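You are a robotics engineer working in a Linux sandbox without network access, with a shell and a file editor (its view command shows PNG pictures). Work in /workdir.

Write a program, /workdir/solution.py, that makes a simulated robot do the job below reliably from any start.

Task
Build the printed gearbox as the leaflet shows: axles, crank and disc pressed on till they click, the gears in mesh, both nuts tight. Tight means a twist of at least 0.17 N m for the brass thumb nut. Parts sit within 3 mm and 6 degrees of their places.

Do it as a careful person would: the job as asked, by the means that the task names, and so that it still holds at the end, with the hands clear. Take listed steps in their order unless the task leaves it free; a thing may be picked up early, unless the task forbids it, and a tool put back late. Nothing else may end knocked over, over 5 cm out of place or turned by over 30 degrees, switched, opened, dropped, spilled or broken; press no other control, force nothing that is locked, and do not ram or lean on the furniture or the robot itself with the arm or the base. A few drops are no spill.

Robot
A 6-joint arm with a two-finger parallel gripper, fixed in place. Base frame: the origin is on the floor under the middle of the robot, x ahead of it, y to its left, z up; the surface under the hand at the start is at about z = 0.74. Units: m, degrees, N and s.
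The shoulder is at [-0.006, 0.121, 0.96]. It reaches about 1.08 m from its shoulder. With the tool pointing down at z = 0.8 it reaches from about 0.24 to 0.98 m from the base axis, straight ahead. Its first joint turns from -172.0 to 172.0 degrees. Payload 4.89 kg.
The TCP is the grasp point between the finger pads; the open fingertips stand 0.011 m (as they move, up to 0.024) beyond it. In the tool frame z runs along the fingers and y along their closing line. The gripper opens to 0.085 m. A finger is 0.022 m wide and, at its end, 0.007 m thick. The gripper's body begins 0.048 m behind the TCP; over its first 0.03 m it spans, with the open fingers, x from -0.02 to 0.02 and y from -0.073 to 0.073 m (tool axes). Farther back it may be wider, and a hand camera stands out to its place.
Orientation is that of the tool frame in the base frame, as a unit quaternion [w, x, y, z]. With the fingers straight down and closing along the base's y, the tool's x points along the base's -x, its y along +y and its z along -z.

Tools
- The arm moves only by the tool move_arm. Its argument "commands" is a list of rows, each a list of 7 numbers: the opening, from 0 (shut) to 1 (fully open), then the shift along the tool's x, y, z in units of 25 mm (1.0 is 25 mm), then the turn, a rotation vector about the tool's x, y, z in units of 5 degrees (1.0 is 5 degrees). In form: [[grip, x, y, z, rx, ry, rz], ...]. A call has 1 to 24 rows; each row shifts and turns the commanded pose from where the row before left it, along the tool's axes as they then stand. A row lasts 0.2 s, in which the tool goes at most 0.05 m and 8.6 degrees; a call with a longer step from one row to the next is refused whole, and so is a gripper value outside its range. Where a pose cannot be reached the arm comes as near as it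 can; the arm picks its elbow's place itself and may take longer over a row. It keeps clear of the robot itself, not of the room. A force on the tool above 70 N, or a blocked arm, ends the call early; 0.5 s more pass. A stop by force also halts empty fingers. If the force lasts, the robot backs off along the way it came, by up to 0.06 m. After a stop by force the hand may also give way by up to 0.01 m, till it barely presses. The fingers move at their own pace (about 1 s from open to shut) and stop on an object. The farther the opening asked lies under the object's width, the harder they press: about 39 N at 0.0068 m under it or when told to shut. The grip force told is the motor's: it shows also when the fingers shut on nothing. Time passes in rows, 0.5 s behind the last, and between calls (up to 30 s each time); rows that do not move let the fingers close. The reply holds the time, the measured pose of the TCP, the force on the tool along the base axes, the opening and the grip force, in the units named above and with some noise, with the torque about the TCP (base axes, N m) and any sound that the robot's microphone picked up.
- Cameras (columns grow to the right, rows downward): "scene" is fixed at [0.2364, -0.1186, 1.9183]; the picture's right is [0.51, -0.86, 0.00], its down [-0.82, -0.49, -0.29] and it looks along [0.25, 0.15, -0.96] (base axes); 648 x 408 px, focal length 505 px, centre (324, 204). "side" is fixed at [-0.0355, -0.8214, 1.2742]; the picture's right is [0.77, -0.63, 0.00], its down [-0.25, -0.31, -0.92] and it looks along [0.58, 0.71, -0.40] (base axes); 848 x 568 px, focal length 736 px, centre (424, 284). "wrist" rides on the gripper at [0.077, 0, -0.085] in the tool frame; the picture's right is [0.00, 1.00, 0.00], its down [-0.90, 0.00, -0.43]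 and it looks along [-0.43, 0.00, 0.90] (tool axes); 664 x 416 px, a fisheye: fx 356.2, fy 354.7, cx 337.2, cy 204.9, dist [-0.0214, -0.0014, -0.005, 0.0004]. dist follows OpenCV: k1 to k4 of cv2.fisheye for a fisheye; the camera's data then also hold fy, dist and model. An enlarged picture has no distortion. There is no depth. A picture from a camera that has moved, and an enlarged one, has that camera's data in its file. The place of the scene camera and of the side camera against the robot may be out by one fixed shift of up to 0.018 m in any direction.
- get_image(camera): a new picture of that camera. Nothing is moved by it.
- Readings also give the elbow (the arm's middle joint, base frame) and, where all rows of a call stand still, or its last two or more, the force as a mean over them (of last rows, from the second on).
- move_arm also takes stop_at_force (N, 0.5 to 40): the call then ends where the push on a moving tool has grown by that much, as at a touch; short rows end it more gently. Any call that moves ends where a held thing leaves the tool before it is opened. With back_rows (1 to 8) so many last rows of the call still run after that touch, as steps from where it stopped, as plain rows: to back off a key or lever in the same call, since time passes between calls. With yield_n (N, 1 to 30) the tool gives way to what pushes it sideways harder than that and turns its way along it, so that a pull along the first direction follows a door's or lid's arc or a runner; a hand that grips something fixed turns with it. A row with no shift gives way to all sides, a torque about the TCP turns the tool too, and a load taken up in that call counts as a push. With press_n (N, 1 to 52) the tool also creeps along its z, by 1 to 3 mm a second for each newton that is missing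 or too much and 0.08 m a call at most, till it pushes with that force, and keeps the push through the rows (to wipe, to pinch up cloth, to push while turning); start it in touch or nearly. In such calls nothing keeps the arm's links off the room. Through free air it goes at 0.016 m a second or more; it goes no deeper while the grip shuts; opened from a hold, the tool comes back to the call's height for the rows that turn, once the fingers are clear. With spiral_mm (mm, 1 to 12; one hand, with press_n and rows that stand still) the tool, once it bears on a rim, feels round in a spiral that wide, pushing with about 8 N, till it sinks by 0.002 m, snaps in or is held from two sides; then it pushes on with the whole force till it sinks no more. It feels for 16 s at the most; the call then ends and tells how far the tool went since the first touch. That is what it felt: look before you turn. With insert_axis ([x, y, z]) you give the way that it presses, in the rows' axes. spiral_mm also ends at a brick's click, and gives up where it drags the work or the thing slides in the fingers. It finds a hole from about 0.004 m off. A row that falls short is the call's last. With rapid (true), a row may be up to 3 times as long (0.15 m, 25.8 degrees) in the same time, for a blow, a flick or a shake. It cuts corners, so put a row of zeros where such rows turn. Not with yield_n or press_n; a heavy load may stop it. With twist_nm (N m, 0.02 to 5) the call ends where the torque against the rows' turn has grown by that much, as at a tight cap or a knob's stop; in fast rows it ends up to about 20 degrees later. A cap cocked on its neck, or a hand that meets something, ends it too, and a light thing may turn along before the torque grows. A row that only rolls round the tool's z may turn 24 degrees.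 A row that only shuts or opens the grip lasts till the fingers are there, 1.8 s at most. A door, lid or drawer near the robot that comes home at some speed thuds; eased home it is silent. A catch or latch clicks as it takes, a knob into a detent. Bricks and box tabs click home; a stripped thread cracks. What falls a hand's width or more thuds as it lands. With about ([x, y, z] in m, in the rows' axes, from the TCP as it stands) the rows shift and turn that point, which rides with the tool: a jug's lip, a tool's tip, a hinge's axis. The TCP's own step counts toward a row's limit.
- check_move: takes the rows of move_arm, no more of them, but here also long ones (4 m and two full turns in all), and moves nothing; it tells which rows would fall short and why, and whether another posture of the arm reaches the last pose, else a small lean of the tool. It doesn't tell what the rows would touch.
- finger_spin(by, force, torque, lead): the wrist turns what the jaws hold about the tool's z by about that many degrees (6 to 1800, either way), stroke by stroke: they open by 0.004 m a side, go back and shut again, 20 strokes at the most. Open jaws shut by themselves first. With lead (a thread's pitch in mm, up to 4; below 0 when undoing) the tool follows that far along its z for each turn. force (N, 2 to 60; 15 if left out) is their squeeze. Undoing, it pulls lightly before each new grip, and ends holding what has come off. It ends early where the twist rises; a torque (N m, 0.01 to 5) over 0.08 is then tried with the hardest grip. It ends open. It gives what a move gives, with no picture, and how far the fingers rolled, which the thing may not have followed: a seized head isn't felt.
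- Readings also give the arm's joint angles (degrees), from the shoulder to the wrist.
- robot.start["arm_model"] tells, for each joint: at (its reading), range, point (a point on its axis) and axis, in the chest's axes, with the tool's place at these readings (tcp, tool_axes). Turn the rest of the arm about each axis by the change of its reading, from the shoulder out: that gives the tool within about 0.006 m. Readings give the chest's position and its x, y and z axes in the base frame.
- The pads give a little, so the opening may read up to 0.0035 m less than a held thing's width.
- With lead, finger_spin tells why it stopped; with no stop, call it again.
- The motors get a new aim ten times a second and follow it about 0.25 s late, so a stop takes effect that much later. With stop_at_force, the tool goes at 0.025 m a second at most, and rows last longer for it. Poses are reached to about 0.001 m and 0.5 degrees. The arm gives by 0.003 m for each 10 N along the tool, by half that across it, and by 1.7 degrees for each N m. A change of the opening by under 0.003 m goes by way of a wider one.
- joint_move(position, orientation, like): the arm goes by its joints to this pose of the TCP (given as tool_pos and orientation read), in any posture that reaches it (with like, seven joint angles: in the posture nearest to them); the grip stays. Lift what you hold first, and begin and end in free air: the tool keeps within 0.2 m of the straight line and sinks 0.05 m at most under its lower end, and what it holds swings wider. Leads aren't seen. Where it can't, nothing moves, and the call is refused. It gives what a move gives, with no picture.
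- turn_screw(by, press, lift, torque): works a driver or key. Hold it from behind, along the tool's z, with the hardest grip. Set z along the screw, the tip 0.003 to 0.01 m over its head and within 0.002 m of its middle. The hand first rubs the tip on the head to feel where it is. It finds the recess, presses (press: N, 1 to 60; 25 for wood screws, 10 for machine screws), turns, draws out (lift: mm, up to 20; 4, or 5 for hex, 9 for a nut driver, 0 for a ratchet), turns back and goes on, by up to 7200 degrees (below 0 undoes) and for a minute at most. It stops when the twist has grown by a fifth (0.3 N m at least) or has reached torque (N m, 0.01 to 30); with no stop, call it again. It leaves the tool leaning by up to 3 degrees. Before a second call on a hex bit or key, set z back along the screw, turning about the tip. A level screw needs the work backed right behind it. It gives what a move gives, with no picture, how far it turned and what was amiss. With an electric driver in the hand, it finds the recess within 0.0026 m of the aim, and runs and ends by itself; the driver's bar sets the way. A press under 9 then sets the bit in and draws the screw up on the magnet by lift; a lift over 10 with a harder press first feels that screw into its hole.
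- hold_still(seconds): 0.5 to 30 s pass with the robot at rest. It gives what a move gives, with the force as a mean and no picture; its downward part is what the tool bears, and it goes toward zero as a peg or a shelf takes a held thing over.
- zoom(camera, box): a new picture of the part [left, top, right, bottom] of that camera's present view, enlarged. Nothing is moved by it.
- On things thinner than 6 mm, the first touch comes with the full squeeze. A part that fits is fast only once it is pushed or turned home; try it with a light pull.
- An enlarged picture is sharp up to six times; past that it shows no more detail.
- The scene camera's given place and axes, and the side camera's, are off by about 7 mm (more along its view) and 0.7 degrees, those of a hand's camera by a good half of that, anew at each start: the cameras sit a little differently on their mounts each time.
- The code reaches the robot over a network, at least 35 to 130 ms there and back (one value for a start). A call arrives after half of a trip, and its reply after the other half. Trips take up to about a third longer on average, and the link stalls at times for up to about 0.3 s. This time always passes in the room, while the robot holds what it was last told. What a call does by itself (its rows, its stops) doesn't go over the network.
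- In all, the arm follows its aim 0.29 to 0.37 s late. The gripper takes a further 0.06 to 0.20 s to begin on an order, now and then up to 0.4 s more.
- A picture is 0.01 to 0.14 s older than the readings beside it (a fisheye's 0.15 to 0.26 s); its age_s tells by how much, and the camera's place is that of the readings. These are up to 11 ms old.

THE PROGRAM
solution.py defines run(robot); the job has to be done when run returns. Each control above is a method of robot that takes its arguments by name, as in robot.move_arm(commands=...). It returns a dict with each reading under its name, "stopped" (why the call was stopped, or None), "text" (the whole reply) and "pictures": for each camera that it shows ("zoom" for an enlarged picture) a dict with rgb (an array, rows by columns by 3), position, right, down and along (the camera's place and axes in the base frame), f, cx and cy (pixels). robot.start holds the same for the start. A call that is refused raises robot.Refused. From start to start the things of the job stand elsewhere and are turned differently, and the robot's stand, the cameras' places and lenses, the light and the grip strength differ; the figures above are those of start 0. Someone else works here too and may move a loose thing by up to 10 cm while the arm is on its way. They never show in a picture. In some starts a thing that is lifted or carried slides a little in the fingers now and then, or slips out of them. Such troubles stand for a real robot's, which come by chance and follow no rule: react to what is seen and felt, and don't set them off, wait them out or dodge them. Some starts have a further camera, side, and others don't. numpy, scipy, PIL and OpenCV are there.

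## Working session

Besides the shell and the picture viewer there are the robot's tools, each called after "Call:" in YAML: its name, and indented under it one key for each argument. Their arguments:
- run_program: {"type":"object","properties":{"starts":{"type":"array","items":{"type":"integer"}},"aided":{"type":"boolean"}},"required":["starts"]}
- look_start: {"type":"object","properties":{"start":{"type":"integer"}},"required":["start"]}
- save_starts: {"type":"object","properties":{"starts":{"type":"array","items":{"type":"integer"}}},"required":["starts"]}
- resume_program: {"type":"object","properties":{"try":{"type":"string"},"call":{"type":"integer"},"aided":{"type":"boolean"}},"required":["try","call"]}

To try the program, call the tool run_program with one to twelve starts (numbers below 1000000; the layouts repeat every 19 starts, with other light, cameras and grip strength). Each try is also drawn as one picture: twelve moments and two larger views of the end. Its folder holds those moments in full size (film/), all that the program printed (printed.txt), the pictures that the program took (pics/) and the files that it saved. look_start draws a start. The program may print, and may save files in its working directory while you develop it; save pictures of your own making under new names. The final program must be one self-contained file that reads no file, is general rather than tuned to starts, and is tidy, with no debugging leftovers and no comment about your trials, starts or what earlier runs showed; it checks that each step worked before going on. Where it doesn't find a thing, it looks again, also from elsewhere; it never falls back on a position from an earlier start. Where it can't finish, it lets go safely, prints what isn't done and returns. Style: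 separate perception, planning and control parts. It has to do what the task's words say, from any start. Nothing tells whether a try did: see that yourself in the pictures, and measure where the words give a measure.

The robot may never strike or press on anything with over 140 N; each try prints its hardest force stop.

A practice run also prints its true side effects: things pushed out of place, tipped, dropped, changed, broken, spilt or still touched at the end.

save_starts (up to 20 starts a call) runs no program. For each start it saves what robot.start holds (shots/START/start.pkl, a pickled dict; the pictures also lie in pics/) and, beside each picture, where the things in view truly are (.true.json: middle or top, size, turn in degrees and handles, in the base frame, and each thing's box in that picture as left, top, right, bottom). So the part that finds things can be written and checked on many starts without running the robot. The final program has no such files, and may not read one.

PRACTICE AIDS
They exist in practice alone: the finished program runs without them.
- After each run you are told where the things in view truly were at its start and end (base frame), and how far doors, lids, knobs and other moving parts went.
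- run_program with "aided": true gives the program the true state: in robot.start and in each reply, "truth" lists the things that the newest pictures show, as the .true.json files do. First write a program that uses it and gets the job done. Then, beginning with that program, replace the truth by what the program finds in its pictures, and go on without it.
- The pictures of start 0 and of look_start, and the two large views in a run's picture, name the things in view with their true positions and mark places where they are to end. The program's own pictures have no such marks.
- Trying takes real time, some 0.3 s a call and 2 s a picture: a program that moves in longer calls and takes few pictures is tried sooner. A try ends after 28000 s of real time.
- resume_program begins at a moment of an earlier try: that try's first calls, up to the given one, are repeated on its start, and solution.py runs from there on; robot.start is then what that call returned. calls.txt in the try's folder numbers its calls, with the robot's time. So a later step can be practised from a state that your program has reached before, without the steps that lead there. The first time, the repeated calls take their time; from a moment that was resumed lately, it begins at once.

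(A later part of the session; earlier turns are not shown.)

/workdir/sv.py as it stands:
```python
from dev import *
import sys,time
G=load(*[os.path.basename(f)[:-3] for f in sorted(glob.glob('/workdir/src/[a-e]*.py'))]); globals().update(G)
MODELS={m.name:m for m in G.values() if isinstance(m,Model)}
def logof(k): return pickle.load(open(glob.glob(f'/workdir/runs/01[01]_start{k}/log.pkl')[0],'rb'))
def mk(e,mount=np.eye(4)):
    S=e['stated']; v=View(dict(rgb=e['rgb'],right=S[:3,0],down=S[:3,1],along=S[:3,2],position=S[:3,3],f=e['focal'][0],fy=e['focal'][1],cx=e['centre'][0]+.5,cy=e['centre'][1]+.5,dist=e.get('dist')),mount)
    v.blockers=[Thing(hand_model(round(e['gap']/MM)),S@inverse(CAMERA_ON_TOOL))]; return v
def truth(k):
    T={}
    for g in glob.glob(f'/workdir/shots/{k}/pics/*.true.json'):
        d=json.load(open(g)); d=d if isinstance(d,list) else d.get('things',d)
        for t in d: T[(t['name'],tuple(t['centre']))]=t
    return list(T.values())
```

```bash
cd /workdir && cat src/e_plan.py
```

```text
@dataclass
class Hold:
    """Where the pads bear on a part (mm): their distance, the stretch of its axis, and the level of the fingertips."""
    width: float
    zone: tuple
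    level: float
    yaws: tuple = tuple(range(0, 360, 15))
    x: float = 0


BY_SMALL_WHEEL, BY_BIG_WHEEL = Hold(27.4, (9, 18), 10, tuple(range(15, 360, 30))), Hold(56, (0, 9), -2)
HOLDS = {AXLE: [Hold(8, (10, 70), 45)], SHORT: [Hold(18, (0, 9), 1.5)], MEDIUM: [Hold(18, (0, 18), 4)],
         LONG: [Hold(18, (0, 27), 13)], PILLAR: [Hold(18, (0, 46), 30)], NUT: [Hold(24.6, (0, 11.5), 2)],
         PINION: [Hold(17.8, (18, 66), 46)], RED: [Hold(17.8, (9, 39), 20), BY_BIG_WHEEL],
         BLUE: [BY_SMALL_WHEEL, BY_BIG_WHEEL], GREEN: [BY_SMALL_WHEEL, BY_BIG_WHEEL],
         BAR: [Hold(30, (0, 8), -2, (0, 180))], DISC: [Hold(52, (15, 24), 12)],
         CRANK: [Hold(26, (0, 15), 2, (0, 180)), Hold(12, (21, 40), 24, x=33.2)]}


@dataclass
class Step:
    """A part's place (mm): along the base, the height of its foot over the deck, and the height at which it enters."""
    model: Model
    x: float
    seat: float
    entry: float = 56
    loose: float = 0    # how far above its seat it comes to rest before it is pressed or screwed home
    clicks: bool = False

    @property
    def place(self):
        return np.array([self.x, 0, DECK + self.seat]) * MM

    @property
    def travel(self):
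        """How far the part goes down from where it enters, in metres."""
        return (self.entry - self.seat) * MM

    def __str__(self):
        return f"the {self.model.name} at x = {self.x:.0f} mm"


STEPS = [*(Step(AXLE, x, -14, 0, 2, True) for x in AXLE_X),
         Step(SHORT, AXLE_X[1], 0), Step(MEDIUM, AXLE_X[2], 0), Step(LONG, AXLE_X[3], 0),
         Step(PINION, AXLE_X[0], 0), Step(BLUE, AXLE_X[1], 9), Step(GREEN, AXLE_X[2], 18), Step(RED, AXLE_X[3], 27),
         Step(PILLAR, -STUD, 0, 68), Step(PILLAR, STUD, 0, 68), Step(MEDIUM, AXLE_X[1], 27), Step(SHORT, AXLE_X[2], 36),
         Step(BAR, 0, 46, 68), Step(NUT, -STUD, 54, 68, 6), Step(NUT, STUD, 54, 68, 6),
         Step(CRANK, AXLE_X[0], 56, 66, 5, True), Step(DISC, AXLE_X[3], 56, 66, 5, True)]
DRIVEN_BY = {BLUE: PINION, GREEN: BLUE, RED: GREEN}
TOOTH = 360 / 26
HOVER = 80 * MM      # the height over the deck at which a part is lined up
SEATED = 2.5 * MM    # how high a part may seem to be in a picture and yet be in its place
LEANS = sorted(product(range(-50, 51, 10), range(-45, 46, 15)), key=length)    # of the shut hand: pitch and roll


@dataclass
class Grip:
    part: Thing
    pose: np.ndarray
    width: float
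    opening: float
    direct: bool    # whether the part can go to its place without being set down first
    cost: float


def upright_pitch(held):
    """The lean of the tool at which the part in the hand stands upright."""
    return float(np.degrees(np.arctan2(held.pose[0, 2], -held.pose[2, 2])))


def hanging(up, gap):
    """How far the hand, with a margin for the camera, hangs under the TCP if `up` is the vertical in the tool's frame."""
    return np.maximum(-(up @ hand_model(round(gap / MM)).corners.T).min(-1), 4 * MM - (up @ HOUSING.corners.T).min(-1))


def lowest(pose, gap):
    return pose[2, 3] - hanging(pose[2, :3], gap)


def touching(point, yaw, pitch, roll):
    """The pose of the shut hand with the lowest edge of its fingertips at a point."""
    axes = hand_axes(yaw, pitch) @ rotation((roll, 0, 0))
    corners = np.array([(x, y, fingertip(0)) for x, y in product((-11 * MM, 11 * MM), (-7 * MM, 7 * MM))]) @ axes.T
    return frame(point - corners[corners[:, 2] < corners[:, 2].min() + MM].mean(0), axes=axes)


def alike(pose, other):
    """Whether the fingers stand about the same way in two poses."""
    local = inverse(pose) @ other
    return length(local[:3, 3]) < 12 * MM and abs(local[1, 1]) > 0.9 and local[2, 2] > 0.95


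def setting(held, width):
    """How best to set a part down, upright or an axle flat: the cost, the tool's lean, and its height over the table."""
    pitches = np.arange(-65, 61, 5) + upright_pitch(held) % 5
    ups = np.column_stack([np.sin(np.radians(pitches)), 0 * pitches, -np.cos(np.radians(pitches))])
    amiss = abs(abs(wrap(pitches - upright_pitch(held))) - 90 * (held.model is AXLE))
    part, hand = -(ups @ held.cloud.T).min(1), hanging(ups, width) + 1.2 * MM
    costs = amiss / 8 + np.maximum(0, hand - part) / (2 * MM) + np.maximum(0, abs(pitches) - 50) / 10
    return min(zip(costs, pitches, np.maximum(part, hand)))


class Planner:
    """Chooses grips, and the poses of the hand at a part's place, from what is known of the bench."""

    def __init__(self, kinematics, bench):
        self.kinematics, self.bench = kinematics, bench
        self.failed = []    # poses of the tool that are better not tried again

    def space(self, *extra, without=None):
        loose = [part for part in self.bench.loose if part is not without]
        return Space(self.kinematics, self.bench.table, [*self.bench.fixed, *loose, *extra])

    def urgency(self, part):
        """The order in which to take like parts: first one that is in the way, then those seen well, the nearest first."""
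        base = self.bench.base
        return base.distance(part.cloud).min() > 10 * MM, part.match < SURE, length(part.middle - base.middle)

    def reaches(self, pose, rise, slack=0):
        """Whether the arm gets to a pose and to so far above it, with the wrist well clear of the table."""
        low, high = (self.kinematics.posture(shifted(pose, UP * z)) for z in (0, rise))
        return low.possible(slack) and high.possible(slack) and low.wrist[:, 2].min() > self.bench.table + (96 - 2 * slack) * MM

    def wanted_yaw(self, model):
        """The turn that a part should have on the base, and the period after which it is as good again."""
        if model in DRIVEN_BY:
            driver = next(part for part in self.bench.fitted if part.model is DRIVEN_BY[model])
            return TOOTH / 2 - driver.yaw * 12 / 26, TOOTH
        return 0, model.period if model in (BAR, CRANK) else 0

    def seated(self, held, step, yaw):
        """The pose of the tool, turned about so, at which the part in the hand is in its place."""
        base, (wanted, period) = self.bench.base, self.wanted_yaw(step.model)
        pose = frame(axes=hand_axes(yaw, upright_pitch(held)))
        if period:
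            pose = frame(yaw=wrap(base.yaw + wanted - held.at(pose @ held.pose).yaw, period)) @ pose
        return shifted(pose, apply(base.pose, step.place) - apply(pose, held.position))

    def seating(self, held, width, step, slack=0):
        """The best such pose, with the fingers across the base if they can be; None if there is none."""
        space, options = self.space(), []
        for turn in sorted(range(0, 360, 15), key=lambda turn: abs(wrap(turn, 180))):
            pose = self.seated(held, step, self.bench.base.yaw + turn)
            roll = abs(self.kinematics.posture(pose).roll)
            if self.reaches(pose, HOVER - step.seat * MM, slack) and roll < (140 if step.model is NUT else 163) + 4 * slack:
                floor = pose[2, 3] - fingertip(width) - 12 * MM
                room = min(space.room(pose, gap, above=floor) for gap in (width, width + 10 * MM))
                if room > -slack * MM and lowest(pose, width) > self.bench.table + 10 * MM:
                    options.append((abs(wrap(turn, 180)) / 30 + roll / 180 + max(0, 1 - room / (3 * MM)), len(options), pose))
            if options and min(options)[0] < abs(wrap(turn, 180)) / 30:
                break
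        return min(options)[2] if options else None

    def pushing(self, point, height):
        """Poses of the shut hand, straight above a point, from which it can press on it."""
        space = self.space()
        for turn in sorted(range(0, 360, 15), key=lambda turn: abs(wrap(turn - 90, 180))):
            pose = frame(point + UP * fingertip(0), axes=hand_axes(self.bench.base.yaw + turn))
            if self.reaches(pose, height) and space.room(pose, 0, above=point[2] + MM) > 2 * MM:
                yield shifted(pose, UP * height)

    def parking(self, held, width, near):
        """A pose of the tool that sets the part down on a free spot within easy reach; None if there is none."""
        _, pitch, height = setting(held, width)
        space, origin = self.space(), self.kinematics.origin
        runs = [np.arange(low + 0.1, high - 0.1, 0.02) for low, high in BENCH_TOP]
        spots = [self.bench.support(apply(self.bench.pose, (x, y, 0))) for x, y in product(*runs)]
        spots = [spot for spot in spots if 0.42 < length((spot - origin)[:2]) < 0.75]
        for spot in sorted(spots, key=lambda spot: length(spot - near)):
            others = space.points[space.points[:, 2] > spot[2] + MM]
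            if spot[2] > self.bench.table + 10 * MM or length((others - spot)[:, :2]).min() < held.model.radius + 0.04:
                continue
            for turn in sorted(range(-180, 180, 30), key=abs):
                pose = frame(UP * (spot[2] + height), axes=hand_axes(heading(spot - origin) + turn, pitch))
                pose = shifted(pose, (spot - apply(pose, held.middle)) * [1, 1, 0])
                if (self.reaches(pose, 0.08) and self.kinematics.posture(pose).stretch > 0.27
                        and all(length(pose[:3, 3] - other[:3, 3]) > 0.04 for other in self.failed)
                        and space.room(pose, width + 20 * MM, above=spot[2] + MM) > 12 * MM):
                    return pose
        return None

    def grip_options(self, part):
        """Ways to take a part with their costs, the cheapest first: hold, yaw, lean, shift across, lift and spare opening."""
        axis, options = part.pose[:3, 2], []
        for rank, hold in enumerate(HOLDS[part.model]):
            yaws = part.yaw + np.array(hold.yaws) if abs(axis[2]) > 0.96 else heading(axis) + np.array([0, 180])
            for yaw, pitch in product(yaws, (0, *(side * lean for lean in (8, 16, 24, 32, 40, 45, 50, 60) for side in (-1, 1)))):
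                askew = np.degrees(np.arccos(np.clip(-hand_axes(yaw, pitch)[:, 2] @ axis, -1, 1)))
                cost = 3 * rank + askew / 10 + max(0, abs(pitch) - 45) / 5 + (2 if pitch else 0)
                options += [(cost + abs(shift) / 5 + lift / 4 + (14 - spare) / 8, hold, yaw, pitch, shift * MM, lift * MM, spare * MM)
                            for shift, lift, spare in product((0, -4, 4, -8, 8), (0, 2, 4.5, 8), (14, 7))]
        return sorted(options, key=lambda option: option[0])

    def grip(self, part, step):
        """The best grip on a part for a step, from either end if that is all the same; None if there is none."""
        around = self.space(without=part)
        around.keep_near(part.middle, 0.4)
        ends = [part, part.reversed()] if part.model in REVERSIBLE and tilt(part.pose) > 45 else [part]
        return min(filter(None, (self.best_grip(end, step, around) for end in ends)), key=lambda grip: grip.cost, default=None)

    def best_grip(self, part, step, around):
        ground = min(self.bench.support(part.middle)[2], part.footing[2])
        itself, best, least = Space(self.kinematics, ground, [part]), None, np.inf
        for cost, hold, yaw, pitch, shift, lift, spare in self.grip_options(part):
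            if cost >= least:
                break
            width, axes = hold.width * MM, hand_axes(yaw, pitch)
            first, last = max(hold.level, hold.zone[0]), hold.zone[1]
            pinch = apply(part.pose, np.array([hold.x, 0, (first + last) / 2]) * MM)
            pose = frame(pinch + axes @ (shift, 0, ((first + last) / 2 - hold.level) * MM - fingertip(width)), axes=axes)
            pose = shifted(pose, UP * (lift + max(0, ground + 1.2 * MM - lowest(pose, width))))
            held = part.at(inverse(pose) @ part.pose)
            line = apply(held.pose, [(hold.x * MM, 0, z * MM) for z in np.arange(hold.zone[0] + 0.5, hold.zone[1])])
            contact = ((abs(line[:, 0]) < 9.5 * MM) & (line[:, 2] < fingertip(width)) & (line[:, 2] > -0.015)).sum()
            cost += 2 * max(0, 1 - contact / (last - first)) + 4 * sum(alike(pose, other) for other in self.failed)
            if contact < 3 or cost >= least or not self.reaches(pose, part.model.height + 0.02):
                continue
            plain = hold is HOLDS[part.model][0] and abs(upright_pitch(held)) < 3 and not (shift and part.model is NUT)
            direct, detour = plain or part.model in (AXLE, BAR), (12 if part.model is AXLE else 3) + setting(held, width)[0]
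            if not direct and cost + detour >= least:
                continue
            room = min(around.room(pose, gap, above=ground + MM) for gap in (width + spare, width + 2 * MM))
            cost += max(0, 7 - room / MM) / 2 + abs(self.kinematics.posture(pose).roll) / 400
            if room < 0.6 * MM or cost >= least or itself.room(pose, width + 3 * MM, above=ground) < 0.2 * MM:
                continue
            way_out = min(around.room(shifted(pose, UP * z), width + spare) for z in (0.03, 0.06, 0.09))
            cost += max(0, 10 - way_out / MM) / 2 + 15 * (way_out < min(room, 4 * MM) - MM)
            direct = direct and self.seating(held, width, step) is not None
            cost += 0 if direct else detour
            if cost < least:
                best, least = Grip(part, pose, width, width + spare, direct, cost), cost
        return best

    def remoteness(self, point):
        """How far a point lies outside the ring in which the hand works with ease."""
        return max(0.0, abs(length((point - self.kinematics.origin)[:2]) - 0.58) - 0.26)

    def ways_out(self, part, space):
        """Headings and distances by which a part can be moved into the open without meeting anything, the best first."""
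        foot, ways = part.footing, []
        others = space.points[space.points[:, 2] > foot[2] + MM]
        for yaw, far in product(range(0, 360, 15), (0.015, 0.03, 0.06)):
            way = direction(yaw) * far
            gaps = [part.at(shifted(part.pose, way * share)).distance(others).min(initial=0.06) for share in np.linspace(0, 1, 9)]
            gain = self.remoteness(foot) - self.remoteness(foot + way)
            if min(gaps) > min(gaps[0], 2 * MM) - MM and gain >= 0 and self.bench.holds(foot + 2 * way):
                ways.append((-gain / 2 - gaps[-1] - far / 4, yaw, far))
        return [(yaw, far) for _, yaw, far in sorted(ways)]

    def passes(self, pose, way, space, margin):
        """Whether the shut hand can go from a pose along a way with so much room."""
        poses = (shifted(pose, way * share) for share in np.linspace(1, 0, int(length(way) / (8 * MM)) + 2))
        return all(self.reaches(other, 0.02) and space.room(other, 0) > margin for other in poses)

    def behind(self, part, yaw, space):
        """Poses in which the shut fingertips stand just behind a part that is to move with a heading, the plainest first."""
        around, way, hand, poses = frame(part.footing, yaw), direction(yaw), hand_model(0), []
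        cloud = part.cloud
        (back, right, _), (_, left, top) = (extreme(apply(inverse(around), cloud), axis=0) for extreme in (np.min, np.max))
        for aside, (pitch, roll), turn in product((0, 0.55 * left, 0.55 * right), LEANS[::2], (0, 180, 90, -90)):
            pose = touching(apply(around, (back - 0.03, aside, min(top / 3, 6 * MM))), yaw + turn, pitch, roll)
            if lowest(pose, 0) > self.bench.table + MM and self.reaches(shifted(pose, way * 0.03), 0):
                for _ in range(4):
                    pose = shifted(pose, way * (hand.distance(apply(inverse(pose), cloud)).min() - 3 * MM))
                if space.room(pose, 0) > 1.5 * MM:
                    poses.append(pose)
        return poses

    def shoving(self, part):
        """A pose of the shut hand behind a part, a shift that pushes the part into the open, and how much of it is idle."""
        space, whole = self.space(without=part), self.space()
        space.keep_near(part.middle, 0.4)
        poses = lru_cache(lambda yaw: self.behind(part, yaw, space))
        for (yaw, far), margin in product(self.ways_out(part, space), (3.5 * MM, 1.5 * MM)):
            for pose, run_up in product(poses(yaw), (0, 0.02)):
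                start, way = shifted(pose, -direction(yaw) * run_up), direction(yaw) * (run_up + 3 * MM + far)
                if (not any(alike(start, other) for other in self.failed)
                        and self.passes(start, way, space, margin) and self.passes(start, UP * 0.08, whole, margin / 2)):
                    return start, way, run_up + 3 * MM
        return None

    def dragging(self, part):
        """A pose in which the shut fingertips bear on a part, and a shift that draws it into the open; None if there is none."""
        space, foot, cloud, options = self.space(without=part), part.footing, part.cloud, []
        space.keep_near(foot, 0.4)
        apart = length((cloud - foot)[:, :2])
        top = np.r_[foot[:2], cloud[apart < apart.min() + 4 * MM, 2].max()]
        for yaw, (pitch, roll) in product(range(0, 360, 15), LEANS):
            pose = touching(top, yaw, pitch, roll)
            if self.reaches(pose, 0.02) and space.room(pose, 0) > 2 * MM:
                options.append((np.hypot(pitch, roll) / 10 - min(space.room(pose, 0) / MM, 8), len(options), pose))
        for (yaw, far), (_, _, pose) in product(self.ways_out(part, space), sorted(options)[:40]):
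            if self.passes(pose, direction(yaw) * far, space, 2 * MM):
                return pose, direction(yaw) * far
        return None
```

```bash
cd /workdir && cp solution.py final_b.py
```

```text
(no output)
```

Call:
run_program:
  starts: [81,82,83,84,85,86,87,88]

```text
start 81: the program ran to its end; ended at 1302 s after 614 calls; force stops 0; side effects: none; picture: runs/026_start81/film.png
truly, at the start (base frame, m): gearbox base middle [0.539, -0.282, 0.785], turned -34.0 degrees; short spacer middle [0.823, -0.349, 0.75], turned -27.0 degrees; medium spacer middle [0.609, -0.103, 0.749], turned -92.0 degrees; long spacer middle [0.785, -0.4, 0.753], turned 6.0 degrees; medium spacer middle [0.773, 0.012, 0.749], turned -137.0 degrees; short spacer middle [0.967, -0.393, 0.744], turned -134.0 degrees; orange tall pinion middle [0.558, -0.713, 0.773], turned -55.0 degrees; blue double gear middle [0.216, -0.684, 0.749], turned 140.0 degrees; green double gear middle [0.669, -0.489, 0.749], turned 169.0 degrees; red output gear middle [0.301, -0.443, 0.759], turned 95.0 degrees; bridge bar middle [0.49, -0.681, 0.762], turned -135.0 degrees; bridge pillar middle [0.705, -0.08, 0.763], turned -38.0 degrees; bridge pillar middle [0.841, -0.094, 0.769], turned -62.0 degrees; steel axle middle [0.962, -0.192, 0.781], turned -135.0 degrees; steel axle middle [0.92, -0.234, 0.781], turned -135.0 degrees; steel axle middle [0.878, -0.276, 0.781], turned -135.0 degrees
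truly, at the end (base frame, m): gearbox base middle [0.538, -0.281, 0.785], turned -34.0 degrees; short spacer middle [0.522, -0.271, 0.766], turned -105.0 degrees; medium spacer middle [0.554, -0.292, 0.771], turned -104.0 degrees; long spacer middle [0.586, -0.314, 0.775], turned 18.0 degrees; medium spacer middle [0.522, -0.271, 0.798], turned -156.0 degrees; short spacer middle [0.554, -0.293, 0.802], turned 36.0 degrees; orange tall pinion middle [0.49, -0.249, 0.795], turned -19.0 degrees; blue double gear middle [0.522, -0.271, 0.78], turned -179.0 degrees; green double gear middle [0.554, -0.292, 0.789], turned -174.0 degrees; red output gear middle [0.586, -0.314, 0.808], turned 128.0 degrees; bridge bar middle [0.538, -0.281, 0.812], turned -34.0 degrees; bridge pillar middle [0.451, -0.224, 0.785], turned -57.0 degrees; bridge pillar middle [0.625, -0.339, 0.785], turned -79.0 degrees; steel axle middle [0.587, -0.314, 0.783], turned -153.0 degrees; steel axle middle [0.554, -0.292, 0.783], turned -139.0 degrees; steel axle middle [0.522, -0.271, 0.783], turned -139.0 degrees
The gearbox is built.

start 82: the program ran to its end; ended at 1363 s after 639 calls; force stops 0; side effects: none; picture: runs/026_start82/film.png
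truly, at the start (base frame, m): gearbox base middle [0.752, 0.272, 0.785], turned 22.0 degrees; short spacer middle [0.562, 0.626, 0.744], turned 81.0 degrees; medium spacer middle [0.506, 0.718, 0.749], turned 31.0 degrees; long spacer middle [0.331, 0.59, 0.753], turned -176.0 degrees; medium spacer middle [0.681, 0.407, 0.749], turned 168.0 degrees; short spacer middle [0.55, 0.209, 0.744], turned -14.0 degrees; orange tall pinion middle [0.963, 0.023, 0.779], turned -134.0 degrees; blue double gear middle [0.782, -0.094, 0.749], turned 23.0 degrees; green double gear middle [0.606, 0.135, 0.749], turned 31.0 degrees; red output gear middle [0.851, 0.159, 0.765], turned 69.0 degrees; bridge bar middle [0.964, 0.136, 0.762], turned -45.0 degrees; bridge pillar middle [0.623, 0.541, 0.763], turned 11.0 degrees; bridge pillar middle [0.38, 0.477, 0.769], turned 114.0 degrees; steel axle middle [0.474, 0.609, 0.781], turned -45.0 degrees; steel axle middle [0.517, 0.566, 0.781], turned -45.0 degrees; steel axle middle [0.559, 0.524, 0.781], turned -45.0 degrees
truly, at the end (base frame, m): gearbox base middle [0.751, 0.271, 0.785], turned 22.0 degrees; short spacer middle [0.769, 0.279, 0.802], turned 58.0 degrees; medium spacer middle [0.734, 0.264, 0.798], turned 9.0 degrees; long spacer middle [0.806, 0.293, 0.775], turned 147.0 degrees; medium spacer middle [0.77, 0.279, 0.771], turned 168.0 degrees; short spacer middle [0.734, 0.264, 0.766], turned -9.0 degrees; orange tall pinion middle [0.697, 0.249, 0.795], turned 20.0 degrees; blue double gear middle [0.733, 0.264, 0.78], turned 22.0 degrees; green double gear middle [0.769, 0.278, 0.789], turned 60.0 degrees; red output gear middle [0.806, 0.293, 0.808], turned 89.0 degrees; bridge bar middle [0.751,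 0.271, 0.812], turned 22.0 degrees; bridge pillar middle [0.655, 0.232, 0.785], turned 2.0 degrees; bridge pillar middle [0.848, 0.31, 0.785], turned 91.0 degrees; steel axle middle [0.805, 0.293, 0.783], turned -68.0 degrees; steel axle middle [0.769, 0.279, 0.783], turned -68.0 degrees; steel axle middle [0.733, 0.264, 0.783], turned -53.0 degrees
the long spacer at x = 58 mm: it is no longer where it was
the long spacer at x = 58 mm: it is no longer where it was
The gearbox is built.

start 83: the program ran to its end; ended at 1172 s after 548 calls; force stops 0; side effects: none; picture: runs/026_start83/film.png
truly, at the start (base frame, m): gearbox base middle [0.564, 0.098, 0.785], turned -92.0 degrees; short spacer middle [0.6, 0.402, 0.75], turned 79.0 degrees; medium spacer middle [0.649, 0.137, 0.749], turned -131.0 degrees; long spacer middle [0.756, 0.456, 0.753], turned 92.0 degrees; medium spacer middle [0.682, 0.011, 0.749], turned 77.0 degrees; short spacer middle [0.742, 0.129, 0.744], turned 136.0 degrees; orange tall pinion middle [0.762, -0.168, 0.773], turned 51.0 degrees; blue double gear middle [0.861, -0.142, 0.749], turned -2.0 degrees; green double gear middle [0.458, -0.105, 0.749], turned -6.0 degrees; red output gear middle [0.315, -0.249, 0.759], turned 59.0 degrees; bridge bar middle [0.678, -0.185, 0.762], turned -90.0 degrees; bridge pillar middle [0.776, 0.387, 0.763], turned 8.0 degrees; bridge pillar middle [0.357, 0.374, 0.763], turned 33.0 degrees; steel axle middle [0.666, 0.495, 0.781], turned -90.0 degrees; steel axle middle [0.666, 0.435, 0.781], turned -90.0 degrees; steel axle middle [0.666, 0.375, 0.781], turned -90.0 degrees
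truly, at the end (base frame, m): gearbox base middle [0.563, 0.098, 0.785], turned -93.0 degrees; short spacer middle [0.562, 0.079, 0.802], turned -44.0 degrees; medium spacer middle [0.562, 0.079, 0.771], turned 155.0 degrees; long spacer middle [0.56, 0.04, 0.775], turned -31.0 degrees; medium spacer middle [0.564, 0.117, 0.798], turned 179.0 degrees; short spacer middle [0.564, 0.117, 0.766], turned -137.0 degrees; orange tall pinion middle [0.566, 0.156, 0.795], turned -93.0 degrees; blue double gear middle [0.564, 0.117, 0.78], turned -93.0 degrees; green double gear middle [0.562, 0.079, 0.789], turned -55.0 degrees; red output gear middle [0.56, 0.04, 0.808], turned 30.0 degrees; bridge bar middle [0.563, 0.097, 0.812], turned -93.0 degrees; bridge pillar middle [0.558, -0.006, 0.785], turned -100.0 degrees; bridge pillar middle [0.568, 0.202, 0.785], turned 89.0 degrees; steel axle middle [0.56, 0.04, 0.783], turned 148.0 degrees; steel axle middle [0.562, 0.079, 0.783], turned 148.0 degrees; steel axle middle [0.564, 0.117, 0.783], turned -18.0 degrees
The gearbox is built.

start 84: the program ran to its end; ended at 1301 s after 624 calls; force stops 0; side effects: none; picture: runs/026_start84/film.png
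truly, at the start (base frame, m): gearbox base middle [0.659, -0.019, 0.785], turned 21.0 degrees; short spacer middle [0.572, 0.209, 0.744], turned 126.0 degrees; medium spacer middle [0.885, 0.336, 0.749], turned -10.0 degrees; long spacer middle [0.655, 0.164, 0.759], turned 81.0 degrees; medium spacer middle [0.578, 0.116, 0.749], turned -78.0 degrees; short spacer middle [0.842, 0.386, 0.75], turned -94.0 degrees; orange tall pinion middle [0.684, -0.338, 0.779], turned 163.0 degrees; blue double gear middle [0.844, -0.073, 0.749], turned -111.0 degrees; green double gear middle [0.561, -0.298, 0.749], turned -78.0 degrees; red output gear middle [0.941, -0.318, 0.759], turned 65.0 degrees; bridge bar middle [0.828, -0.335, 0.762], turned -90.0 degrees; bridge pillar middle [0.737, 0.292, 0.769], turned 104.0 degrees; bridge pillar middle [0.918, 0.277, 0.763], turned 130.0 degrees; steel axle middle [0.816, 0.345, 0.781], turned -90.0 degrees; steel axle middle [0.816, 0.285, 0.781], turned -90.0 degrees; steel axle middle [0.816, 0.225, 0.781], turned -90.0 degrees
truly, at the end (base frame, m): gearbox base middle [0.658, -0.018, 0.785], turned 21.0 degrees; short spacer middle [0.641, -0.025, 0.766], turned 131.0 degrees; medium spacer middle [0.641, -0.025, 0.798], turned -4.0 degrees; long spacer middle [0.713, 0.002, 0.776], turned 102.0 degrees; medium spacer middle [0.677, -0.011, 0.771], turned -57.0 degrees; short spacer middle [0.677, -0.011, 0.802], turned -55.0 degrees; orange tall pinion middle [0.604, -0.039, 0.795], turned -144.0 degrees; blue double gear middle [0.641, -0.025, 0.78], turned -83.0 degrees; green double gear middle [0.677, -0.011, 0.789], turned -28.0 degrees; red output gear middle [0.713, 0.002, 0.808], turned 126.0 degrees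; bridge bar middle [0.659, -0.019, 0.812], turned 21.0 degrees; bridge pillar middle [0.562, -0.056, 0.785], turned 110.0 degrees; bridge pillar middle [0.756, 0.019, 0.785], turned 135.0 degrees; steel axle middle [0.713, 0.002, 0.783], turned -84.0 degrees; steel axle middle [0.677, -0.011, 0.783], turned -84.0 degrees; steel axle middle [0.64, -0.025, 0.783], turned -69.0 degrees
the short spacer at x = 19 mm: the fingers did not shut on it as they should
the short spacer at x = 19 mm: the fingers did not shut on it as they should
the short spacer at x = 19 mm: the fingers did not shut on it as they should
The gearbox is built.

start 85: the program ran to its end; ended at 1256 s after 569 calls; force stops 0; side effects: none; picture: runs/026_start85/film.png
truly, at the start (base frame, m): gearbox base middle [0.504, 0.052, 0.785], turned 63.0 degrees; short spacer middle [0.443, 0.493, 0.744], turned -179.0 degrees; medium spacer middle [0.635, 0.486, 0.755], turned 154.0 degrees; long spacer middle [0.45, 0.554, 0.753], turned -75.0 degrees; medium spacer middle [0.41, 0.341, 0.749], turned 146.0 degrees; short spacer middle [0.599, 0.377, 0.75], turned -84.0 degrees; orange tall pinion middle [0.746, -0.266, 0.773], turned -78.0 degrees; blue double gear middle [0.306, -0.234, 0.749], turned -119.0 degrees; green double gear middle [0.707, 0.027, 0.749], turned -105.0 degrees; red output gear middle [0.541, -0.239, 0.765], turned -114.0 degrees; bridge bar middle [0.678, -0.235, 0.762], turned -90.0 degrees; bridge pillar middle [0.625, 0.417, 0.769], turned -54.0 degrees; bridge pillar middle [0.422, 0.39, 0.763], turned -152.0 degrees; steel axle middle [0.666, 0.445, 0.781], turned -90.0 degrees; steel axle middle [0.666, 0.385, 0.781], turned -90.0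 degrees; steel axle middle [0.666, 0.325, 0.781], turned -90.0 degrees
truly, at the end (base frame, m): gearbox base middle [0.502, 0.052, 0.785], turned 62.0 degrees; short spacer middle [0.511, 0.069, 0.802], turned -160.0 degrees; medium spacer middle [0.493, 0.035, 0.798], turned 127.0 degrees; long spacer middle [0.529, 0.104, 0.775], turned -57.0 degrees; medium spacer middle [0.511, 0.07, 0.771], turned 178.0 degrees; short spacer middle [0.494, 0.035, 0.766], turned -81.0 degrees; orange tall pinion middle [0.475, 0.001, 0.795], turned 17.0 degrees; blue double gear middle [0.493, 0.035, 0.78], turned 14.0 degrees; green double gear middle [0.511, 0.069, 0.789], turned -40.0 degrees; red output gear middle [0.529, 0.103, 0.808], turned -16.0 degrees; bridge bar middle [0.502, 0.051, 0.812], turned 62.0 degrees; bridge pillar middle [0.551, 0.144, 0.785], turned -21.0 degrees; bridge pillar middle [0.454, -0.04, 0.785], turned -120.0 degrees; steel axle middle [0.529, 0.104, 0.783], turned -57.0 degrees; steel axle middle [0.511, 0.069, 0.783], turned -43.0 degrees; steel axle middle [0.493, 0.035, 0.783], turned -43.0 degrees
the green gear at x = 19 mm: it is no longer where it was
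the green gear at x = 19 mm: it is no longer where it was
The gearbox is built.

start 86: the program ran to its end; ended at 1305 s after 566 calls; force stops 0; side effects: none; picture: runs/026_start86/film.png
truly, at the start (base frame, m): gearbox base middle [0.652, 0.046, 0.785], turned -90.0 degrees; short spacer middle [0.579, 0.453, 0.744], turned -172.0 degrees; medium spacer middle [0.772, 0.107, 0.749], turned 6.0 degrees; long spacer middle [0.786, 0.052, 0.753], turned 6.0 degrees; medium spacer middle [0.492, 0.54, 0.749], turned -119.0 degrees; short spacer middle [0.724, 0.175, 0.744], turned 81.0 degrees; orange tall pinion middle [0.539, 0.025, 0.773], turned -7.0 degrees; blue double gear middle [0.668, -0.183, 0.755], turned -88.0 degrees; green double gear middle [0.626, -0.309, 0.755], turned 97.0 degrees; red output gear middle [0.812, -0.029, 0.759], turned 157.0 degrees; bridge bar middle [0.778, -0.235, 0.762], turned -90.0 degrees; bridge pillar middle [0.502, 0.24, 0.763], turned -124.0 degrees; bridge pillar middle [0.789, 0.161, 0.763], turned -89.0 degrees; steel axle middle [0.766, 0.445, 0.781], turned -90.0 degrees; steel axle middle [0.766, 0.385, 0.781], turned -90.0 degrees; steel axle middle [0.766, 0.325, 0.781], turned -90.0 degrees
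truly, at the end (base frame, m): gearbox base middle [0.651, 0.047, 0.785], turned -90.0 degrees; short spacer middle [0.65, 0.028, 0.802], turned 97.0 degrees; medium spacer middle [0.651, 0.027, 0.771], turned -114.0 degrees; long spacer middle [0.651, -0.011, 0.775], turned -84.0 degrees; medium spacer middle [0.651, 0.066, 0.798], turned 106.0 degrees; short spacer middle [0.65, 0.066, 0.766], turned -9.0 degrees; orange tall pinion middle [0.651, 0.105, 0.795], turned -90.0 degrees; blue double gear middle [0.651, 0.066, 0.78], turned -132.0 degrees; green double gear middle [0.65, 0.027, 0.789], turned 39.0 degrees; red output gear middle [0.651, -0.012, 0.808], turned 88.0 degrees; bridge bar middle [0.651, 0.047, 0.812], turned -90.0 degrees; bridge pillar middle [0.651, -0.057, 0.785], turned 129.0 degrees; bridge pillar middle [0.651, 0.15, 0.785], turned 3.0 degrees; steel axle middle [0.651, -0.012, 0.783], turned 151.0 degrees; steel axle middle [0.651, 0.027, 0.783], turned 165.0 degrees; steel axle middle [0.651, 0.066, 0.783], turned 165.0 degrees
The gearbox is built.

start 87: the program ran to its end; ended at 1330 s after 571 calls; force stops 0; side effects: none; picture: runs/026_start87/film.png
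truly, at the start (base frame, m): gearbox base middle [0.479, -0.024, 0.785], turned -5.0 degrees; short spacer middle [0.454, 0.255, 0.744], turned 94.0 degrees; medium spacer middle [0.563, 0.405, 0.755], turned -74.0 degrees; long spacer middle [0.722, 0.099, 0.753], turned -4.0 degrees; medium spacer middle [0.751, 0.035, 0.749], turned 120.0 degrees; short spacer middle [0.739, 0.141, 0.744], turned 25.0 degrees; orange tall pinion middle [0.831, -0.279, 0.773], turned 71.0 degrees; blue double gear middle [0.57, -0.171, 0.755], turned -47.0 degrees; green double gear middle [0.578, -0.309, 0.755], turned -102.0 degrees; red output gear middle [0.903, -0.224, 0.759], turned -25.0 degrees; bridge bar middle [0.728, -0.235, 0.762], turned -90.0 degrees; bridge pillar middle [0.677, 0.251, 0.769], turned 31.0 degrees; bridge pillar middle [0.606, 0.487, 0.769], turned 111.0 degrees; steel axle middle [0.716, 0.445, 0.781], turned -90.0 degrees; steel axle middle [0.716, 0.385, 0.781], turned -90.0 degrees; steel axle middle [0.716, 0.325, 0.781], turned -90.0 degrees
truly, at the end (base frame, m): gearbox base middle [0.477, -0.022, 0.785], turned -6.0 degrees; short spacer middle [0.496, -0.024, 0.802], turned 55.0 degrees; medium spacer middle [0.458, -0.02, 0.798], turned -79.0 degrees; long spacer middle [0.535, -0.028, 0.775], turned -9.0 degrees; medium spacer middle [0.496, -0.024, 0.771], turned 132.0 degrees; short spacer middle [0.458, -0.02, 0.766], turned 3.0 degrees; orange tall pinion middle [0.419, -0.017, 0.795], turned 105.0 degrees; blue double gear middle [0.457, -0.021, 0.78], turned -31.0 degrees; green double gear middle [0.496, -0.024, 0.789], turned -47.0 degrees; red output gear middle [0.535, -0.028, 0.808], turned 40.0 degrees; bridge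 bar middle [0.477, -0.023, 0.812], turned -5.0 degrees; bridge pillar middle [0.373, -0.012, 0.785], turned 10.0 degrees; bridge pillar middle [0.58, -0.033, 0.785], turned 74.0 degrees; steel axle middle [0.535, -0.028, 0.783], turned -126.0 degrees; steel axle middle [0.496, -0.024, 0.783], turned -111.0 degrees; steel axle middle [0.457, -0.02, 0.783], turned -111.0 degrees
the short spacer at x = -19 mm: it is no longer where it was
the short spacer at x = -19 mm: it is no longer where it was
The gearbox is built.

start 88: the program ran to its end; ended at 1338 s after 590 calls; force stops 0; side effects: none; picture: runs/026_start88/film.png
truly, at the start (base frame, m): gearbox base middle [0.712, 0.111, 0.785], turned -90.0 degrees; short spacer middle [0.66, 0.598, 0.744], turned 172.0 degrees; medium spacer middle [0.663, 0.413, 0.755], turned -15.0 degrees; long spacer middle [0.633, 0.227, 0.753], turned -111.0 degrees; medium spacer middle [0.579, 0.159, 0.749], turned -44.0 degrees; short spacer middle [0.74, 0.581, 0.744], turned 116.0 degrees; orange tall pinion middle [0.583, -0.008, 0.773], turned -164.0 degrees; blue double gear middle [0.584, -0.329, 0.749], turned 97.0 degrees; green double gear middle [0.847, 0.113, 0.749], turned 62.0 degrees; red output gear middle [0.867, 0.014, 0.759], turned 64.0 degrees; bridge bar middle [0.828, -0.185, 0.762], turned -90.0 degrees; bridge pillar middle [0.786, 0.276, 0.769], turned -56.0 degrees; bridge pillar middle [0.95, 0.395, 0.763], turned -48.0 degrees; steel axle middle [0.816, 0.495, 0.781], turned -90.0 degrees; steel axle middle [0.816, 0.435, 0.781], turned -90.0 degrees; steel axle middle [0.816, 0.375, 0.781], turned -90.0 degrees
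truly, at the end (base frame, m): gearbox base middle [0.711, 0.112, 0.785], turned -90.0 degrees; short spacer middle [0.711, 0.092, 0.802], turned 54.0 degrees; medium spacer middle [0.711, 0.131, 0.798], turned -105.0 degrees; long spacer middle [0.711, 0.054, 0.775], turned 144.0 degrees; medium spacer middle [0.711, 0.092, 0.771], turned -128.0 degrees; short spacer middle [0.711, 0.131, 0.766], turned -33.0 degrees; orange tall pinion middle [0.711, 0.17, 0.795], turned 54.0 degrees; blue double gear middle [0.711, 0.131, 0.78], turned -4.0 degrees; green double gear middle [0.711, 0.093, 0.789], turned 6.0 degrees; red output gear middle [0.712, 0.054, 0.808], turned -7.0 degrees; bridge bar middle [0.712, 0.111, 0.812], turned -90.0 degrees; bridge pillar middle [0.711, 0.215, 0.785], turned 19.0 degrees; bridge pillar middle [0.711, 0.007, 0.785], turned -143.0 degrees; steel axle middle [0.711, 0.053, 0.783], turned 151.0 degrees; steel axle middle [0.711, 0.092, 0.783], turned 165.0 degrees; steel axle middle [0.711, 0.131, 0.783], turned 165.0 degrees
the green gear at x = 19 mm: the fingers did not shut on it as they should
the green gear at x = 19 mm: it is no longer where it was
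The gearbox is built.
```

```bash
cd /workdir && cat endv.py && python endv.py $(ls runs | grep ^026) ; ls runs/026_start84 runs/026_start84/pics | head -30; cat fp.py
```

```text
import sys,glob,cv2,numpy as np
rows=[]
for run in sys.argv[1:]:
    f=cv2.imread(f'runs/{run}/film.png')
    big=f[600:1000]
    ps=sorted(glob.glob(f'runs/{run}/pics/*.png'))
    last=cv2.imread(ps[-1]); last=cv2.resize(last,(int(last.shape[1]*400/last.shape[0]),400))
    sc=cv2.imread(sorted(glob.glob(f'runs/{run}/film/*.png'))[-1])
    sc=cv2.resize(sc,(640,400))
    r=np.hstack([sc,cv2.resize(last,(640,400))])
    cv2.putText(r,run,(5,20),0,.7,(0,255,255),2)
    rows.append(r)
cv2.imwrite('v/a.png',np.vstack(rows))
runs/026_start84:
calls.txt
film
film.png
pics
printed.txt
solution.py

runs/026_start84/pics:
000_scene.json
000_scene.png
000_side.json
000_side.png
000_wrist.json
000_wrist.png
002_wrist.json
002_wrist.png
004_wrist.json
004_wrist.png
007_wrist.json
007_wrist.png
009_wrist.json
009_wrist.png
012_wrist.json
012_wrist.png
014_wrist.json
014_wrist.png
017_wrist.json
017_wrist.png
019_wrist.json
"""replay from the pics folder of a final-build run"""
from sv import *
def V(run,n,mount=np.eye(4),gap=85):
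    p=glob.glob(f'/workdir/runs/{run}/pics/{n:03d}_*.png')[-1]
    d=json.load(open(p[:-3]+'json')); d['rgb']=cv2.imread(p)[:,:,::-1].copy()
    v=View(d,mount); v.blockers=[Thing(hand_model(gap),v.stated@inverse(CAMERA_ON_TOOL))]; v.n=n; return v
def nums(run,kind): return [int(os.path.basename(p)[:3]) for p in sorted(glob.glob(f'/workdir/runs/{run}/pics/*_{kind}.png'))]
def setup(run):
    f=f'/workdir/runs/{run}/setup.pkl'
    if not os.path.exists(f):
        for p in sorted(glob.glob(f'/workdir/runs/{run}/pics/00*_s*.png')+glob.glob(f'/workdir/runs/{run}/pics/00[0-4]_w*.png')):
            d=json.load(open(p[:-3]+'json')); d['rgb']=cv2.imread(p)[:,:,::-1].copy(); pose=find_bench(View(d),TABLE)
            if pose is not None: break
        B=Bench(pose); z=nums(run,'zoom'); w=[n for n in nums(run,'wrist') if 0<n<z[0]][-9:]
        views=[V(run,n) for n in w]; B.find_fixtures(views); base=find_base(views,B)
        cal=[V(run,n) for n in z[:9]]; mount,base=calibrate(cal,base); B.base=base; B.pose[2,3]=base.position[2]
        for v in views: v.remount(mount)
        B.find_fixtures(views); loose=[]
        for fit in sorted(B.resting_parts(views), key=lambda fit: 0.15 * bool(fit.tip) - fit.match):
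            if B.missing[fit.model]: B.loose.append(fit)
        pickle.dump(dict(pose=B.pose,leaflet=B.leaflet.pose,trays=[t.pose for t in B.trays],base=base.pose,match=base.match,mount=mount,loose=[(p.model.name,p.pose,p.match) for p in B.loose]),open(f,'wb'))
    b=pickle.load(open(f,'rb')); B=Bench(b['pose']); B.leaflet=Thing(LEAFLET,b['leaflet']); B.trays=[Thing(m,p) for m,p in zip((AXLE_TRAY,BAR_TRAY),b['trays'])]
    B.base=Thing(BASE,b['base'],b['match']); B.loose=[Thing(MODELS[n],p,m) for n,p,m in b['loose']]
    return B,b['mount']
def lst(r): return '; '.join(f"{p.model.name} {(p.middle * 1000).round()} {p.match:.2f}" + (' t%d' % tilt(p.pose) if tilt(p.pose) > 5 else '') for p in r)
```

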